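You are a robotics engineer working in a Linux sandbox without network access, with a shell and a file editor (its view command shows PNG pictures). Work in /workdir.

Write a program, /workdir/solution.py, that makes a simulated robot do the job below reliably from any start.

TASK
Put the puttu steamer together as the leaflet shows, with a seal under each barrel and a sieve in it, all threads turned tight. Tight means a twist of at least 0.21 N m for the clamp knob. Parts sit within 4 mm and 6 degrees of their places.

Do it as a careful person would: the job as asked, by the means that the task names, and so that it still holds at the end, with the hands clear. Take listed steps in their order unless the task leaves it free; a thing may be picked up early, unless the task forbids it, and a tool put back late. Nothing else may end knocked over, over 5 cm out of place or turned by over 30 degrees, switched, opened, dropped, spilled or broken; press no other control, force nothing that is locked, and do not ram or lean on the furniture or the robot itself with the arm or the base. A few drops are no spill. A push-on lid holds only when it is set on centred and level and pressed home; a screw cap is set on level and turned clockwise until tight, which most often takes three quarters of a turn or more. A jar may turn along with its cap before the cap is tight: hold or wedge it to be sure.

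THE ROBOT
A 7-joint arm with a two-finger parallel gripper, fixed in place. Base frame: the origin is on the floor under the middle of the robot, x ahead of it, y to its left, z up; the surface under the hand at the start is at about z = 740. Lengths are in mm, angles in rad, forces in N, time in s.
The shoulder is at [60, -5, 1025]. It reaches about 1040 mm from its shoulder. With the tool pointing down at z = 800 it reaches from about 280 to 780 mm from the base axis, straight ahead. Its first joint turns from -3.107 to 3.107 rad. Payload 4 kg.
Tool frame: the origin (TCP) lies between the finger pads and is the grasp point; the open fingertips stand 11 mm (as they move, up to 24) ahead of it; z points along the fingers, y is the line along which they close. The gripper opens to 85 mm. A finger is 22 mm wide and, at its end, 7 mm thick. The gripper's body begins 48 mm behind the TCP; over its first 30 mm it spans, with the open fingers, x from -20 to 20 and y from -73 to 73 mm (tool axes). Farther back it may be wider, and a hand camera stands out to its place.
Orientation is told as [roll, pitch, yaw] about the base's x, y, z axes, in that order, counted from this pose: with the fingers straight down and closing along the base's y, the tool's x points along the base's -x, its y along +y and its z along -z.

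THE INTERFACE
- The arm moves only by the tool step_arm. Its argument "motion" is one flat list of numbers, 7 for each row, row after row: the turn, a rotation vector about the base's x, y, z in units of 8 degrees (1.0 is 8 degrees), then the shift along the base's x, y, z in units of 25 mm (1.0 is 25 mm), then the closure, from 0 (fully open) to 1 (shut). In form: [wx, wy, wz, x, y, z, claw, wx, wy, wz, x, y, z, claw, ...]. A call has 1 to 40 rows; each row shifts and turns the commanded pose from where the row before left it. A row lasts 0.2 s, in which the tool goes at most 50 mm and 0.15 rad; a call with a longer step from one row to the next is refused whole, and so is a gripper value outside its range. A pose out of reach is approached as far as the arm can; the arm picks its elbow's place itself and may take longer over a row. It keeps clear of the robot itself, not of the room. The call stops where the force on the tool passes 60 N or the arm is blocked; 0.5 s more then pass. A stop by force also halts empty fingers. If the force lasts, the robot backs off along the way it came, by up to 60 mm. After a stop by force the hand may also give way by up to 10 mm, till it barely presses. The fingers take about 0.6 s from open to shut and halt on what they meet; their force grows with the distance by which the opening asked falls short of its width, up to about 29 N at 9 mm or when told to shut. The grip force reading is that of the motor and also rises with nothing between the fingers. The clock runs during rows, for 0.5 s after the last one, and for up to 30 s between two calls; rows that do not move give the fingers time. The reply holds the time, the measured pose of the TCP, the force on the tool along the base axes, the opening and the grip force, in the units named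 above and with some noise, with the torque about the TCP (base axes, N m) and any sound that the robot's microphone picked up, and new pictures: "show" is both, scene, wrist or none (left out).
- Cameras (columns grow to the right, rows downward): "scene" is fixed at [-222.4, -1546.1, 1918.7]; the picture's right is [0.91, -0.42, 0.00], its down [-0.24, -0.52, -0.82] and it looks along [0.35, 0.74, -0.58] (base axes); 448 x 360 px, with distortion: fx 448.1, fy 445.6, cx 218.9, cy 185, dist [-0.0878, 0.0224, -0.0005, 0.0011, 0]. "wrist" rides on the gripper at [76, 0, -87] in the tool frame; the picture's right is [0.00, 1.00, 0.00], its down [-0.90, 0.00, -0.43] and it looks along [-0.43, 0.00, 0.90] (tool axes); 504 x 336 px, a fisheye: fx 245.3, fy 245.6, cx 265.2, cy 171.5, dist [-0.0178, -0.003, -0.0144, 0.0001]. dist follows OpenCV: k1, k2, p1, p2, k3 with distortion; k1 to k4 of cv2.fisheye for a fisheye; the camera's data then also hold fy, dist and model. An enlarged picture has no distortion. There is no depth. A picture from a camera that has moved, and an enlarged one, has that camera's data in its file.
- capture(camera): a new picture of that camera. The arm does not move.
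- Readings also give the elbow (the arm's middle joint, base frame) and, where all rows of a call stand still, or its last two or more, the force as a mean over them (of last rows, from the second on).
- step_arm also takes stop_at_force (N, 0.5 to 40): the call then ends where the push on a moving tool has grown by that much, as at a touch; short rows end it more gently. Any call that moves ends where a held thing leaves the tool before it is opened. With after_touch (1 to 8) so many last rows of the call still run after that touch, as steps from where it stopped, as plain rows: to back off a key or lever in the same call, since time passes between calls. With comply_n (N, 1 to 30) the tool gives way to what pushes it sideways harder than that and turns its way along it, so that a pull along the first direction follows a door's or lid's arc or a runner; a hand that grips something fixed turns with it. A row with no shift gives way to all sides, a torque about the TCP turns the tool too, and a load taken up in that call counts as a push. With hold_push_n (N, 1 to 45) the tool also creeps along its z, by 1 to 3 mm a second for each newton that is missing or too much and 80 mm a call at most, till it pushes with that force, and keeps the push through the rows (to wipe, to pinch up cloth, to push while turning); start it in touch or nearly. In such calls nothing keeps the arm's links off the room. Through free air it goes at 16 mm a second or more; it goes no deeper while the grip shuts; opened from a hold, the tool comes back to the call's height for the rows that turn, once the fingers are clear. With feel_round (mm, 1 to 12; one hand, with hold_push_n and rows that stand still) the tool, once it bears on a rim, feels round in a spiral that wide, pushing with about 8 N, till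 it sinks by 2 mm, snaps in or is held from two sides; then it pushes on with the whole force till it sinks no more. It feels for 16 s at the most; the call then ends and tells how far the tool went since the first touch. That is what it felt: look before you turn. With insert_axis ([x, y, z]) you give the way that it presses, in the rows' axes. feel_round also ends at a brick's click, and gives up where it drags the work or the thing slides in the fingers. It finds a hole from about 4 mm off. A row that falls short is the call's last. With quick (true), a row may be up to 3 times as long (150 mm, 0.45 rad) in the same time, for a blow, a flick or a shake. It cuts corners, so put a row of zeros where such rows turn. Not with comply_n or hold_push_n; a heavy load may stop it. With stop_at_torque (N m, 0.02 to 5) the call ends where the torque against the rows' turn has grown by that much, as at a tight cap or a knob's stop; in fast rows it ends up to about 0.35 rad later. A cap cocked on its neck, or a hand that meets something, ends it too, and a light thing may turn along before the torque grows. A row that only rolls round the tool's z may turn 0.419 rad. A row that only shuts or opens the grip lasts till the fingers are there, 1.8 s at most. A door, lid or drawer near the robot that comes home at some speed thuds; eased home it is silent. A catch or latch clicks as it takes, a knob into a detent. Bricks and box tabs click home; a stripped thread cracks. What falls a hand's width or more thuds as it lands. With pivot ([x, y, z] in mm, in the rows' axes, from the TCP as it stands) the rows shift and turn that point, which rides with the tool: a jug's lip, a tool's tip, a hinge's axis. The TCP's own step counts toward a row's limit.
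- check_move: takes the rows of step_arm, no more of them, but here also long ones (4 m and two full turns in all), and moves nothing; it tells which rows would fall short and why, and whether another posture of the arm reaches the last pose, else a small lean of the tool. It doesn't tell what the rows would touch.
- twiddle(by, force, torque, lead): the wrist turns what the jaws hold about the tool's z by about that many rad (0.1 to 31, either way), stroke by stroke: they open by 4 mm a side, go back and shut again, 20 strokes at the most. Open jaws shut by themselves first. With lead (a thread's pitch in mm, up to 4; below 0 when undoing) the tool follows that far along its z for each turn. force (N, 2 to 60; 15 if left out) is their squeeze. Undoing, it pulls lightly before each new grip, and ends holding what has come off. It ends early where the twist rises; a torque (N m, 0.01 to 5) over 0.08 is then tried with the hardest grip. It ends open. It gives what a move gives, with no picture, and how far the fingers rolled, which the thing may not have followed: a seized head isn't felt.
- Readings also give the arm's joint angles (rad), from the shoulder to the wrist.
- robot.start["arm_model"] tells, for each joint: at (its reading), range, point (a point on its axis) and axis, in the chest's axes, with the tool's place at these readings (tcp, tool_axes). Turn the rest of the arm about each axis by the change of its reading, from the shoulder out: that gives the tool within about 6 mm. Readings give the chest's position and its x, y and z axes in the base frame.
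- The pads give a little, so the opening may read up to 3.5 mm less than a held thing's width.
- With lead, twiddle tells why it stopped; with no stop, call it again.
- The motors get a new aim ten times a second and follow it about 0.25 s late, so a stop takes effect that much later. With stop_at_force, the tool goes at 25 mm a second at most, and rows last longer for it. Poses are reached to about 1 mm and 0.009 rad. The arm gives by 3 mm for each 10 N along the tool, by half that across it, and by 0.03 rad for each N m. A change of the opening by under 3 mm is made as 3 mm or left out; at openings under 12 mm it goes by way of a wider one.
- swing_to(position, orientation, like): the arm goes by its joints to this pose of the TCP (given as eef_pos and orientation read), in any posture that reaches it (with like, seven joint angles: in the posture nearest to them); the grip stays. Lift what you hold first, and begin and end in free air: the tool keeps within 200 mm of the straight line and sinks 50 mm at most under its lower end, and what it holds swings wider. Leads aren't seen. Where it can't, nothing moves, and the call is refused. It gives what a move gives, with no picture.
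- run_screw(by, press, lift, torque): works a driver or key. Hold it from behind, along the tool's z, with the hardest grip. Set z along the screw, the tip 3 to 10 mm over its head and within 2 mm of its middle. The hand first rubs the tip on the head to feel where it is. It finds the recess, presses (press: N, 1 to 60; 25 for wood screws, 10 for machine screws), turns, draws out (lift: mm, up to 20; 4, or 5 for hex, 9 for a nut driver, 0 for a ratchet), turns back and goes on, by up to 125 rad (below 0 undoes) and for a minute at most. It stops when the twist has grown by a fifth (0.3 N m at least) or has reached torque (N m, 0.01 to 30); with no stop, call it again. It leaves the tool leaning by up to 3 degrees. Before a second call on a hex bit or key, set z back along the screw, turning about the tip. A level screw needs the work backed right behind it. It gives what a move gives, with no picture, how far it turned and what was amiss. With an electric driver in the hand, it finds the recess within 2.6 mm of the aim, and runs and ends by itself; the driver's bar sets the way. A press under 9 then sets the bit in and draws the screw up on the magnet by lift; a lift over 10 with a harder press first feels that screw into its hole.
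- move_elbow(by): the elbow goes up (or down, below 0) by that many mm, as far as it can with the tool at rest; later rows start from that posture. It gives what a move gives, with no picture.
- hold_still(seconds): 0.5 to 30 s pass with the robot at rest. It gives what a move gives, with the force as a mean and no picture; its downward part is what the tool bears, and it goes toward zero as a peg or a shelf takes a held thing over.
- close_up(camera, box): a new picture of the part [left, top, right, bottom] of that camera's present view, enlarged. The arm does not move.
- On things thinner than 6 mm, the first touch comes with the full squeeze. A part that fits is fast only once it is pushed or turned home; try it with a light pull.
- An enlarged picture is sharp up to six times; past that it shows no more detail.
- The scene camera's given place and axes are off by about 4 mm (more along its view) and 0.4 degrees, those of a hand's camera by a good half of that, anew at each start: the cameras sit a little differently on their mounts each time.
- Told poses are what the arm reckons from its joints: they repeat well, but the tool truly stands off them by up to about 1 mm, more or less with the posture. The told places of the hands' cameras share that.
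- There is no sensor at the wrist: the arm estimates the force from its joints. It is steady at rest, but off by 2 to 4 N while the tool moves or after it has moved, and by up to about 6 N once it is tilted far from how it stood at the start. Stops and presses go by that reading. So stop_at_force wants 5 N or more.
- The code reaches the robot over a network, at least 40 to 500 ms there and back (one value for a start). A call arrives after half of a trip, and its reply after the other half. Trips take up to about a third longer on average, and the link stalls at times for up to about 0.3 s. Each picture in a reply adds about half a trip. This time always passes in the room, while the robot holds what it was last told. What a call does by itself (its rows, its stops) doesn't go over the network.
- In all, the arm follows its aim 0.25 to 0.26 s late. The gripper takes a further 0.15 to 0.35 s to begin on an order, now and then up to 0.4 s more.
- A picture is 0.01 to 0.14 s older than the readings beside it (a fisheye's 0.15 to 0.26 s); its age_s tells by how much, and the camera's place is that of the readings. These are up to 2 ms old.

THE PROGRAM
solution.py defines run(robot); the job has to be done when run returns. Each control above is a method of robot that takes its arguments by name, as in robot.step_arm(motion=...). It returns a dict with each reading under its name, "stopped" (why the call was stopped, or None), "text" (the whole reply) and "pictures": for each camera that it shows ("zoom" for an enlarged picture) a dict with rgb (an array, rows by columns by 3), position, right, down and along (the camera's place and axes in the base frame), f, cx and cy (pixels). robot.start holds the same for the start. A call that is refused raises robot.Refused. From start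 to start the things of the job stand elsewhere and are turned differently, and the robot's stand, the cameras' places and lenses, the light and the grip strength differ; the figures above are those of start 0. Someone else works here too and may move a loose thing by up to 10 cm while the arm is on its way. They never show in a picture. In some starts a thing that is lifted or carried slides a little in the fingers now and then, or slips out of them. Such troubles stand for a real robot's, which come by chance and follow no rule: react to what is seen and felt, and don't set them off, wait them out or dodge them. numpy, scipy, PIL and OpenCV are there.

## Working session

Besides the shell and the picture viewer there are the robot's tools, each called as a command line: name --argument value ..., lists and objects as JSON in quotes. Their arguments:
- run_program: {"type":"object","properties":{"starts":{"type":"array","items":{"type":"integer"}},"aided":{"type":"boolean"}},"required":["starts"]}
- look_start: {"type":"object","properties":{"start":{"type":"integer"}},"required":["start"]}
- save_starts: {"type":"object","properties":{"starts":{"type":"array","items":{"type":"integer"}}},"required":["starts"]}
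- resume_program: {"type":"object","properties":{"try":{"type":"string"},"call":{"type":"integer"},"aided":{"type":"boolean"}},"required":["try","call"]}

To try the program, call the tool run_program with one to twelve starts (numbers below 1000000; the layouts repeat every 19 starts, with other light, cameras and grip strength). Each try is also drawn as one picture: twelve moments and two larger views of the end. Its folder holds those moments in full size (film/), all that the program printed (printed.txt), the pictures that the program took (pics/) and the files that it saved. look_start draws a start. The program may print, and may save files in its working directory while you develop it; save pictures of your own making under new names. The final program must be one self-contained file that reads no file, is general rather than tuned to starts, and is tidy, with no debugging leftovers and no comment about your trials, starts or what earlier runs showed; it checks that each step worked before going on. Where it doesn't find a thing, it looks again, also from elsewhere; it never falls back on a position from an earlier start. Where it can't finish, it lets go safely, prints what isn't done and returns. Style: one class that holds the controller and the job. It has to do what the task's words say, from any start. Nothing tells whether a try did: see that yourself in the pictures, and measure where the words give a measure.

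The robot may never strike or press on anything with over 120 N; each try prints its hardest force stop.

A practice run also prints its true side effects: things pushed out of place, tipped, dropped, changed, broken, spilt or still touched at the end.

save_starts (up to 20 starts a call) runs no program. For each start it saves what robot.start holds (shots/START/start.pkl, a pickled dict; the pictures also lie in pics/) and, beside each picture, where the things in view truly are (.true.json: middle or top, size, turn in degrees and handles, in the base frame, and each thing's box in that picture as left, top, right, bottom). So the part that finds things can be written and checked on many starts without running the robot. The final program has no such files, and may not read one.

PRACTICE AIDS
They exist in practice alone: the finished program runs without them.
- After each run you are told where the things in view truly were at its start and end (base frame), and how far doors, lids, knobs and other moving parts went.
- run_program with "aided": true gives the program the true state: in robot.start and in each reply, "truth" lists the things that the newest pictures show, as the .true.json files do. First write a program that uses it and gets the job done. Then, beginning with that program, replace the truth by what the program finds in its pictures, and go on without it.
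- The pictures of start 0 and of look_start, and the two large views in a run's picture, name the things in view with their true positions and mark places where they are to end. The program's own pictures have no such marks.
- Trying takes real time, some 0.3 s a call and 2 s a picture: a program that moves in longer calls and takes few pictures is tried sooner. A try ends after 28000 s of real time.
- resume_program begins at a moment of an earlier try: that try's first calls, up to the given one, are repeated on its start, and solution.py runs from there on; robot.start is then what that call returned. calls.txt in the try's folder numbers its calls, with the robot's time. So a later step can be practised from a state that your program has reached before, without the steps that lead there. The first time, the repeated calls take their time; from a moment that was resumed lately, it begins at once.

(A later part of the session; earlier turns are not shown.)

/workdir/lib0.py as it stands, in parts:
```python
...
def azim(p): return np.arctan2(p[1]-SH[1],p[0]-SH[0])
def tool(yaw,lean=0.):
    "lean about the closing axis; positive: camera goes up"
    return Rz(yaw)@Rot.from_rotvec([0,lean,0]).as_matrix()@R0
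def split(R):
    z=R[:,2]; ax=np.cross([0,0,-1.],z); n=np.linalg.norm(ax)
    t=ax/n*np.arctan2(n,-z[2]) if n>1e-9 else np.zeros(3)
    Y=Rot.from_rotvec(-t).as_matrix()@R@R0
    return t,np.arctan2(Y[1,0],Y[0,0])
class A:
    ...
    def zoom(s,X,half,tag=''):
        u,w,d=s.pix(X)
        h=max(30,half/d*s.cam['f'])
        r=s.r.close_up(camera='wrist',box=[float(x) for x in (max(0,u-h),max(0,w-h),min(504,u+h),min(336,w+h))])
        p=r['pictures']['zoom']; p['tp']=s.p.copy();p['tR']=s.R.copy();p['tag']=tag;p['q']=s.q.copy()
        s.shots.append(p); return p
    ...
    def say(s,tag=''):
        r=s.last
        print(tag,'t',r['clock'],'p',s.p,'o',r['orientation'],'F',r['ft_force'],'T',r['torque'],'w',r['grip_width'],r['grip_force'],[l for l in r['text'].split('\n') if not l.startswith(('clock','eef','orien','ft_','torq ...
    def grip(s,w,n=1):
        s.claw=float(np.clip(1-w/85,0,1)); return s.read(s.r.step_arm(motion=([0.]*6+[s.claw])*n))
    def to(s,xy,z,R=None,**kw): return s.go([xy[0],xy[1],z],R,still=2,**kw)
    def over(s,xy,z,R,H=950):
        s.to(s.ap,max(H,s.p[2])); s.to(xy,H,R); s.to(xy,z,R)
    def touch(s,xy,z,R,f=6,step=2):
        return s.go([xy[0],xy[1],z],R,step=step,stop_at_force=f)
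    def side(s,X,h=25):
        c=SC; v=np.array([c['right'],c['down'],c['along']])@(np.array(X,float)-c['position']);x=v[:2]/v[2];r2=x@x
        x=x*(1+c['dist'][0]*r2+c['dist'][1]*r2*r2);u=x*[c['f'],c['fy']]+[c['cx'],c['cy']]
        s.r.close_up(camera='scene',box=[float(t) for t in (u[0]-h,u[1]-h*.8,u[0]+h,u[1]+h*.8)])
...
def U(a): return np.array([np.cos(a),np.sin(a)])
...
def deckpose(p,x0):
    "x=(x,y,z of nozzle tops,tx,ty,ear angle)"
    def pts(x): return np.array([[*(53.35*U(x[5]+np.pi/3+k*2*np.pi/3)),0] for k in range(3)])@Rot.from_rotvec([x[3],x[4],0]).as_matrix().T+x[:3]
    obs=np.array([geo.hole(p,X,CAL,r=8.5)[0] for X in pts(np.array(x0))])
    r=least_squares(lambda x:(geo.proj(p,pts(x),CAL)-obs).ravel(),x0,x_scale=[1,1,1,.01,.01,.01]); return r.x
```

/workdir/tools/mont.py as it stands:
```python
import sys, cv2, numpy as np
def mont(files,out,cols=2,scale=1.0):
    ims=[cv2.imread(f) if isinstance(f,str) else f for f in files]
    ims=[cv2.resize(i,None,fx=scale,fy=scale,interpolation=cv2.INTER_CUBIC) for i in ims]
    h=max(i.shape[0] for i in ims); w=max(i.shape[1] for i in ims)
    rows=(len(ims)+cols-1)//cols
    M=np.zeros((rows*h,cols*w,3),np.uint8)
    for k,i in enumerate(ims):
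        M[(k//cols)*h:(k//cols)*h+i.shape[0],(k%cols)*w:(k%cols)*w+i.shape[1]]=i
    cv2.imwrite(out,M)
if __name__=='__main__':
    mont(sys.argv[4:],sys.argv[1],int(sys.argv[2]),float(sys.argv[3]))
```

```bash
cd /workdir; cat > exp.py <<'E'
def run(robot):
    a=A(robot); a.claw=0
    B=np.array([549.2,-70.3])
    def tr(*n):
        t=robot.capture(camera='scene')['truth']
        print([(x['name'],x['centre'],x['tilt']) for x in t if np.hypot(*(x['centre'][:2]-B))<80 and any(k in x['name'] for k in n)])
    def press(xy,z,f):
        a.touch(xy,z,a.aR,f=f,step=1); print(f,'->',a.p,a.last['ft_force'],a.last['grip_width'],[l for l in a.last['text'].split('\n') if 'sound' in l or 'click' in l])
    R=tool(np.pi); a.over(B,960,R,H=960); p=a.zoom([*B,854],90)
    x=deckpose(p,[*B,854,0,0,np.pi]); print(x); B=x[:2]; N=[B+53.35*U(x[5]+np.pi/3+k*2*np.pi/3) for k in range(3)]
    W=np.array([371.1,212.5]); a.grip(42); R=tool(azim([*W,0])+np.pi)
    a.over(W,800,R); a.to(W,740+24+14,R,step=10); a.grip(0); dz=a.p[2]-740
    R=tool(np.pi); a.over(B,854+dz+10,R); a.zoom(a.p+[0,0,-20],35); print('dz',dz); press(B,820+dz,6); press(B,820+dz,15); a.grip(35); a.to(B,930); tr('weight')
    S=np.array([369.4,137.3]); a.grip(72); R=tool(azim([*S,0])+np.pi)
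    a.over(S,800,R); a.to(S,740+19.8+1.2,R,step=10); a.grip(53); a.say('seal'); dz=a.p[2]-740
    n=N[1]; print(n); R=tool(np.pi); a.over(n,854+dz+10,R); a.zoom(a.p+[0,0,-20],45); print('dz',dz); press(n,820+dz,6); press(n,820+dz,12);press(n,820+dz,25); a.zoom(a.p+[0,0,-20],45);a.grip(68); a.to(n,930); tr('seal')
    S=np.array([479.2,374.7]); a.grip(72); R=tool(azim([*S,0])+np.pi)
    a.over(S,920,R); a.to(S,875-8,R,step=10); a.grip(0); a.say('barrel'); dz=a.p[2]-740
    R=tool(np.pi); a.over(n,854+dz+10,R,H=1030); a.zoom(a.p+[0,0,-50],70); print('dz',dz); press(n,820+dz,6); press(n,820+dz,12);press(n,820+dz,25); a.grip(68); a.to(n,1030); tr('barrel','seal')
    S=np.array([452.2,-609.1]); a.grip(35); R=tool(azim([*S,0])+np.pi)
    a.over(S,890,R,H=1030); a.to(S,844+24.4-12,R,step=10); a.grip(0); a.say('sieve'); dz=a.p[2]-740
    R=tool(np.pi); a.over(n,972+dz+8,R,H=1120); a.zoom(a.p+[0,0,-100],50); print('dz',dz); press(n,1040,6); press(n,972+24-8,6); a.zoom(a.p+[0,0,-20],45);a.grip(17); a.to(n,1060);a.zoom([*n,972],35); tr('sieve')
    S=np.array([380.8,-295.7]); a.grip(35); R=tool(azim([*S,0])+np.pi)
    a.over(S,800,R,H=1060); a.to(S,755+24.4+2,R,step=10); a.grip(0); a.say('lid'); dz=a.p[2]-740
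    R=tool(np.pi); a.over(n,972+dz+8,R,H=1060); a.zoom(a.p+[0,0,-25],45); print('dz',dz); press(n,950+dz,6); press(n,950+dz,12);press(n,950+dz,25); a.grip(35); a.to(n,1060); tr('lid','barrel'); a.side([*B,900],50)
E
cat lib0.py exp.py > solution.py
```

```text
(no output)
```

resume_program --try "runs/013_start4" --call 292 --aided true

```text
start 4: the program ran to its end; ended at 794 s after 88 calls; force stops 0; side effects: none; picture: runs/015_start4/film.png
truly, at the start (base frame, mm): boiler gasket middle [577.0, -329.0, 744.0], turned 172.0 degrees; nozzle deck middle [560.0, 191.0, 755.0], turned -91.0 degrees; vent weight middle [371.0, 212.0, 756.0], turned 160.0 degrees; nozzle seal middle [369.0, 137.0, 744.0], turned 163.0 degrees; puttu barrel middle [479.0, 375.0, 808.0], turned -70.0 degrees; barrel sieve middle [537.0, -533.0, 792.0], turned -80.0 degrees; barrel lid middle [381.0, -296.0, 756.0], turned 68.0 degrees; nozzle seal middle [388.0, 290.0, 744.0], turned 167.0 degrees; puttu barrel middle [593.0, 441.0, 808.0], turned 10.0 degrees; barrel sieve middle [452.0, -609.0, 792.0], turned -9.0 degrees; barrel lid middle [602.0, -628.0, 756.0], turned 87.0 degrees; nozzle seal middle [373.0, 449.0, 744.0], turned -66.0 degrees; puttu barrel middle [763.0, 327.0, 808.0], turned 39.0 degrees; barrel sieve middle [672.0, -494.0, 792.0], turned 45.0 degrees; barrel lid middle [371.0, -626.0, 756.0], turned 82.0 degrees; clamp knob middle [345.0, -464.0, 751.0], turned -9.0 degrees
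truly, at the end (base frame, mm): boiler gasket middle [549.0, -71.0, 819.0], turned 177.0 degrees; nozzle deck middle [535.0, -71.0, 839.0], turned -90.0 degrees; vent weight middle [548.0, -71.0, 852.0], turned 126.0 degrees; nozzle seal middle [365.0, 119.0, 744.0], turned -54.0 degrees; puttu barrel middle [603.0, -72.0, 902.0], turned -111.0 degrees; barrel sieve middle [539.0, -533.0, 792.0], turned -80.0 degrees; barrel lid middle [603.0, -71.0, 973.0], turned 111.0 degrees; nozzle seal middle [388.0, 290.0, 744.0], turned 167.0 degrees; puttu barrel middle [593.0, 441.0, 808.0], turned 10.0 degrees; barrel lid middle [602.0, -628.0, 756.0], turned 87.0 degrees; nozzle seal middle [373.0, 449.0, 744.0], turned -66.0 degrees; puttu barrel middle [763.0, 327.0, 808.0], turned 39.0 degrees; barrel sieve middle [672.0, -494.0, 792.0], turned 45.0 degrees; barrel lid middle [371.0, -626.0, 756.0], turned 82.0 degrees; clamp knob middle [435.0, -70.0, 839.0], turned -107.0 degrees; clamp knob middle [606.0, 28.0, 840.0], turned 153.0 degrees
pped in row 32: the force on the tool changed b
6 -> [548.4 -71.2 874.2] [1.9, -0.4, 2.8] 22.1 []
STOP stopped in row 9: the force on the tool changed by
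15 -> [548.5 -71.2 874.2] [1.3, 0.3, 3.4] 22.1 []
[('vent weight', [548.0, -71.0, 852.0], 0)]
seal t 646.7 p [369.5 137.3 761.1] o [0.002, 0.0, -2.726] F [0.2, 0.8, 1.3] T [-0.07, -0.03, 0.08] w 53.5 1.0 ['mean force: [0.15, 0.84, 1.65]']
[601.48 -70.85]
dz 21.100000000000023
STOP stopped in row 40: the force on the tool changed b
6 -> [601.3 -71.3 848.5] [-0.3, 0.4, 2.5] 52.8 []
STOP stopped in row 8: the force on the tool changed by
12 -> [601.3 -71.1 848.5] [0.2, -0.3, 2.8] 52.8 []
25 -> [601.4 -70.9 848.2] [-3.3, 0.0, 13.4] 53.5 []
[]
barrel t 683.4 p [479.4 374.6 867.2] o [-0.004, 0.002, -2.414] F [-0.6, -0.2, 1.3] T [0.01, -0.15, 0.26] w 51.5 41.8 ['mean force: [-0.44, -0.02, 1.39]']
dz 127.20000000000005
STOP stopped in row 34: the force on the tool changed b
6 -> [602.1 -71.  962.2] [0.6, -0.7, 2.9] 51.5 []
STOP stopped in row 10: the force on the tool changed b
12 -> [602.2 -71.  962.1] [-0.5, 0.0, 3.0] 51.5 []
25 -> [602.6 -71.2 960.4] [-2.9, 1.0, 20.1] 51.5 []
[('puttu barrel', [603.0, -72.0, 902.0], 0)]
['out of reach, approached as far as the arm can: row 12 (row 12: joint 4 at its end (1 is at the shoulder); short by 22.0 mm and 0.035 rad)']
['out of reach, approached as far as the arm can: row 6 (row 6: joint 4 at its end (1 is at the shoulder); short by 24.0 mm and 0.035 rad)']
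sieve t 723.9 p [ 451.7 -608.3  855.3] o [-0.002, 0.005, 2.141] F [0.0, 1.5, 2.1] T [-0.34, -0.14, 0.08] w 12.9 41.5 ['mean force: [-0.17, 1.48, 2.07]']
['out of reach, approached as far as the arm can: row 1 (row 1: joint 4 at its end (1 is at the shoulder); short by 29.0 mm and 0.0 rad)']
dz 115.29999999999995
6 -> [ 601.3  -71.  1038.6] [-0.2, 1.4, 1.6] 12.9 []
6 -> [601.4 -71.  986.8] [0.0, -0.3, 1.8] 12.9 []
[('barrel sieve', [603.0, -71.0, 909.0], 0)]
lid t 772.0 p [ 380.6 -295.7  780.9] o [-0.004, 0.005, 2.4] F [-0.5, 0.9, -0.5] T [-0.15, -0.22, 0.07] w 15.8 41.7 ['mean force: [-0.62, 0.88, -0.58]']
dz 40.89999999999998
STOP stopped in row 25: the force on the tool changed b
6 -> [602.  -71.1 998.8] [-0.3, 0.4, 2.5] 15.8 []
STOP stopped in row 8: the force on the tool changed by
12 -> [601.9 -71.  998.7] [-0.1, 0.5, 2.2] 15.8 []
25 -> [602.1 -71.1 998.7] [-0.6, 2.0, 13.5] 15.8 []
[('puttu barrel', [603.0, -72.0, 902.0], 0), ('barrel lid', [603.0, -71.0, 973.0], 0), ('barrel sieve', [603.0, -71.0, 909.0], 0)]
```

```bash
cd /workdir; d=$(ls -d runs/* | tail -1); grep -v STOP $d/printed.txt | cut -c1-200 | head -22; python3 tools/mont.py v/a.png 5 .75 $(ls $d/pics/*zoom.png | tail -10)
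```

```text
[548.13 -70.74 852.81  -0.     0.01   3.14]
dz 38.299999999999955
6 -> [548.4 -71.2 874.2] [1.9, -0.4, 2.8] 22.1 []
15 -> [548.5 -71.2 874.2] [1.3, 0.3, 3.4] 22.1 []
[('vent weight', [548.0, -71.0, 852.0], 0)]
seal t 646.7 p [369.5 137.3 761.1] o [0.002, 0.0, -2.726] F [0.2, 0.8, 1.3] T [-0.07, -0.03, 0.08] w 53.5 1.0 ['mean force: [0.15, 0.84, 1.65]']
[601.48 -70.85]
dz 21.100000000000023
6 -> [601.3 -71.3 848.5] [-0.3, 0.4, 2.5] 52.8 []
12 -> [601.3 -71.1 848.5] [0.2, -0.3, 2.8] 52.8 []
25 -> [601.4 -70.9 848.2] [-3.3, 0.0, 13.4] 53.5 []
[]
barrel t 683.4 p [479.4 374.6 867.2] o [-0.004, 0.002, -2.414] F [-0.6, -0.2, 1.3] T [0.01, -0.15, 0.26] w 51.5 41.8 ['mean force: [-0.44, -0.02, 1.39]']
dz 127.20000000000005
6 -> [602.1 -71.  962.2] [0.6, -0.7, 2.9] 51.5 []
12 -> [602.2 -71.  962.1] [-0.5, 0.0, 3.0] 51.5 []
25 -> [602.6 -71.2 960.4] [-2.9, 1.0, 20.1] 51.5 []
[('puttu barrel', [603.0, -72.0, 902.0], 0)]
['out of reach, approached as far as the arm can: row 12 (row 12: joint 4 at its end (1 is at the shoulder); short by 22.0 mm and 0.035 rad)']
['out of reach, approached as far as the arm can: row 6 (row 6: joint 4 at its end (1 is at the shoulder); short by 24.0 mm and 0.035 rad)']
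sieve t 723.9 p [ 451.7 -608.3  855.3] o [-0.002, 0.005, 2.141] F [0.0, 1.5, 2.1] T [-0.34, -0.14, 0.08] w 12.9 41.5 ['mean force: [-0.17, 1.48, 2.07]']
['out of reach, approached as far as the arm can: row 1 (row 1: joint 4 at its end (1 is at the shoulder); short by 29.0 mm and 0.0 rad)']
```

View /workdir/v/a.png

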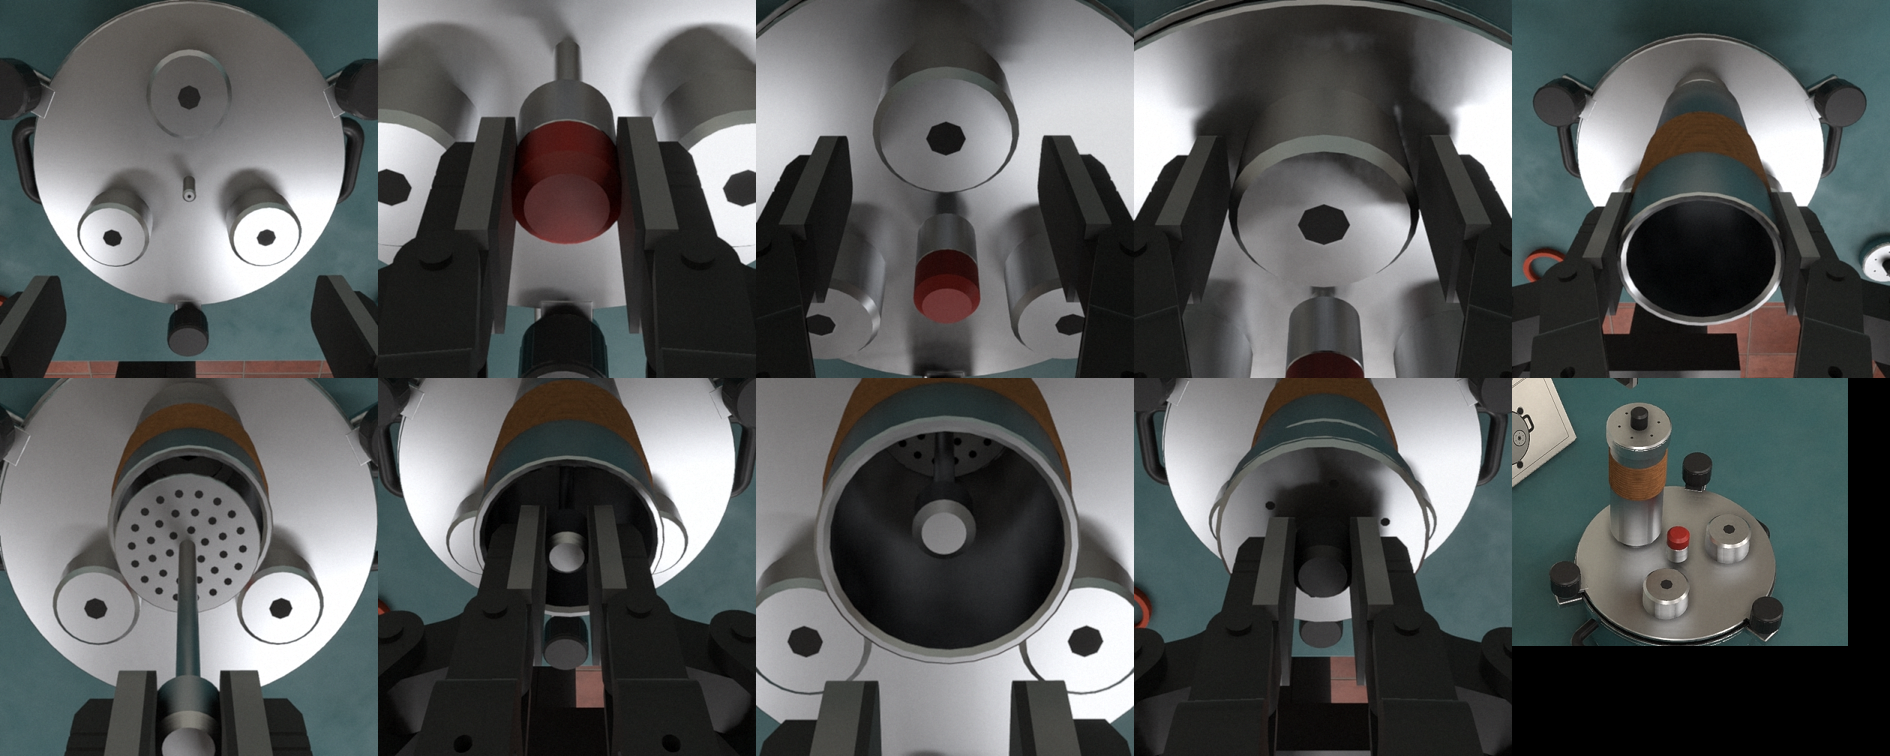

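```bash
cd /workdir; cat > exp.py <<'E'
def run(robot):
    a=A(robot); a.claw=0
    B=np.array([548.3,-70.8]); N=[B+53.35*U(np.pi+np.pi/3+k*2*np.pi/3) for k in range(3)]
    def tr(*n):
        t=robot.capture(camera='scene')['truth']
        print([(x['name'],x['centre'],x['tilt'],x['size']) for x in t if np.hypot(*(x['centre'][:2]-B))<80 and any(k in x['name'] for k in n)])
    def press(xy,z,f):
        a.touch(xy,z,a.aR,f=f,step=1); print(f,'->',a.p,a.last['ft_force'],a.last['grip_width'],[l for l in a.last['text'].split('\n') if 'sound' in l or 'click' in l])
    S=np.array([369.4,137.3]); a.grip(72); R=tool(azim([*S,0])+np.pi)
    a.over(S,800,R); a.to(S,740+21.5+.5,R,step=10)
    for w in (58,54,50,46):
        a.grip(w); print(w,a.last['grip_width'],a.last['grip_force']);a.zoom(a.p+[0,0,-17],40)
    dz=a.p[2]-740
    n=N[1]; R=tool(np.pi); a.over(n,854+dz+10,R); a.zoom(a.p+[0,0,-17],40); print('dz',dz); press(n,820+dz,6); press(n,820+dz,12);a.zoom(a.p+[0,0,-17],40);a.grip(68); a.to(n,930); tr('seal')
    # by the wall
    S=np.array([388,290.]); a.grip(18); R=tool(azim([*S,0])+np.pi); off=R[:2,1]*25
    a.over(S+off,800,R); a.to(S+off,740+24.2+4,R,step=10); a.grip(0); print(a.last['grip_width'],a.last['grip_force']);dz=a.p[2]-740
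    n=N[0]; R=tool(np.pi); off=R[:2,1]*25; a.over(n+off,854+dz+10,R); a.zoom([*n,a.p[2]-20],45); press(n+off,820+dz,6); a.zoom([*n,a.p[2]-20],45); a.grip(14); a.to(n+off,930); a.zoom([*n,850],45); tr('seal')
E
cat lib0.py exp.py > solution.py
```

```text
(no output)
```

resume_program --try "runs/013_start4" --call 292 --aided true

```text
start 4: the program ran to its end; ended at 666 s after 40 calls; force stops 0; side effects: none; picture: runs/016_start4/film.png
truly, at the start (base frame, mm): boiler gasket middle [577.0, -329.0, 744.0], turned 172.0 degrees; nozzle deck middle [560.0, 191.0, 755.0], turned -91.0 degrees; vent weight middle [371.0, 212.0, 756.0], turned 160.0 degrees; nozzle seal middle [369.0, 137.0, 744.0], turned 163.0 degrees; puttu barrel middle [479.0, 375.0, 808.0], turned -70.0 degrees; barrel sieve middle [537.0, -533.0, 792.0], turned -80.0 degrees; barrel lid middle [381.0, -296.0, 756.0], turned 68.0 degrees; nozzle seal middle [388.0, 290.0, 744.0], turned 167.0 degrees; puttu barrel middle [593.0, 441.0, 808.0], turned 10.0 degrees; barrel sieve middle [452.0, -609.0, 792.0], turned -9.0 degrees; barrel lid middle [602.0, -628.0, 756.0], turned 87.0 degrees; nozzle seal middle [373.0, 449.0, 744.0], turned -66.0 degrees; puttu barrel middle [763.0, 327.0, 808.0], turned 39.0 degrees; barrel sieve middle [672.0, -494.0, 792.0], turned 45.0 degrees; barrel lid middle [371.0, -626.0, 756.0], turned 82.0 degrees; clamp knob middle [345.0, -464.0, 751.0], turned -9.0 degrees
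truly, at the end (base frame, mm): boiler gasket middle [549.0, -71.0, 819.0], turned 177.0 degrees; nozzle deck middle [535.0, -71.0, 839.0], turned -90.0 degrees; vent weight middle [371.0, 212.0, 756.0], turned 160.0 degrees; nozzle seal middle [598.0, -71.0, 848.0], turned 138.0 degrees; puttu barrel middle [479.0, 375.0, 808.0], turned -70.0 degrees; barrel sieve middle [537.0, -533.0, 792.0], turned -80.0 degrees; barrel lid middle [381.0, -296.0, 756.0], turned 68.0 degrees; nozzle seal middle [522.0, -118.0, 832.0], turned 127.0 degrees; puttu barrel middle [593.0, 441.0, 808.0], turned 10.0 degrees; barrel sieve middle [452.0, -609.0, 792.0], turned -9.0 degrees; barrel lid middle [602.0, -628.0, 756.0], turned 87.0 degrees; nozzle seal middle [373.0, 449.0, 744.0], turned -66.0 degrees; puttu barrel middle [763.0, 327.0, 808.0], turned 39.0 degrees; barrel sieve middle [672.0, -494.0, 792.0], turned 45.0 degrees; barrel lid middle [371.0, -626.0, 756.0], turned 82.0 degrees; clamp knob middle [435.0, -70.0, 839.0], turned -107.0 degrees
58 58.4 0.0
54 54.8 1.6
50 50.5 1.9
46 46.5 1.8
dz 22.100000000000023
STOP stopped in row 4: the force on the tool changed by
6 -> [601.6 -70.7 848.3] [-0.6, 0.7, 2.8] 54.8 []
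12 -> [601.8 -70.7 848.2] [-3.5, 0.8, 12.2] 54.8 []
[('nozzle seal', [599.0, -71.0, 849.0], 31, [58.0, 55.0, 9.0])]
8.2 42.0
STOP stopped in row 18: the force on the tool changed b
6 -> [ 522.2 -141.8  878.2] [0.4, 1.6, 1.5] 8.2 []
[('nozzle seal', [598.0, -71.0, 848.0], 36, [58.0, 55.0, 9.0]), ('nozzle seal', [522.0, -118.0, 832.0], 0, [58.0, 55.0, 9.0])]
```

```bash
cd /workdir; d=$(ls -d runs/* | tail -1); python3 tools/mont.py v/a.png 5 .7 $(ls $d/pics/*zoom.png | tail -9)
```

```text
(no output)
```

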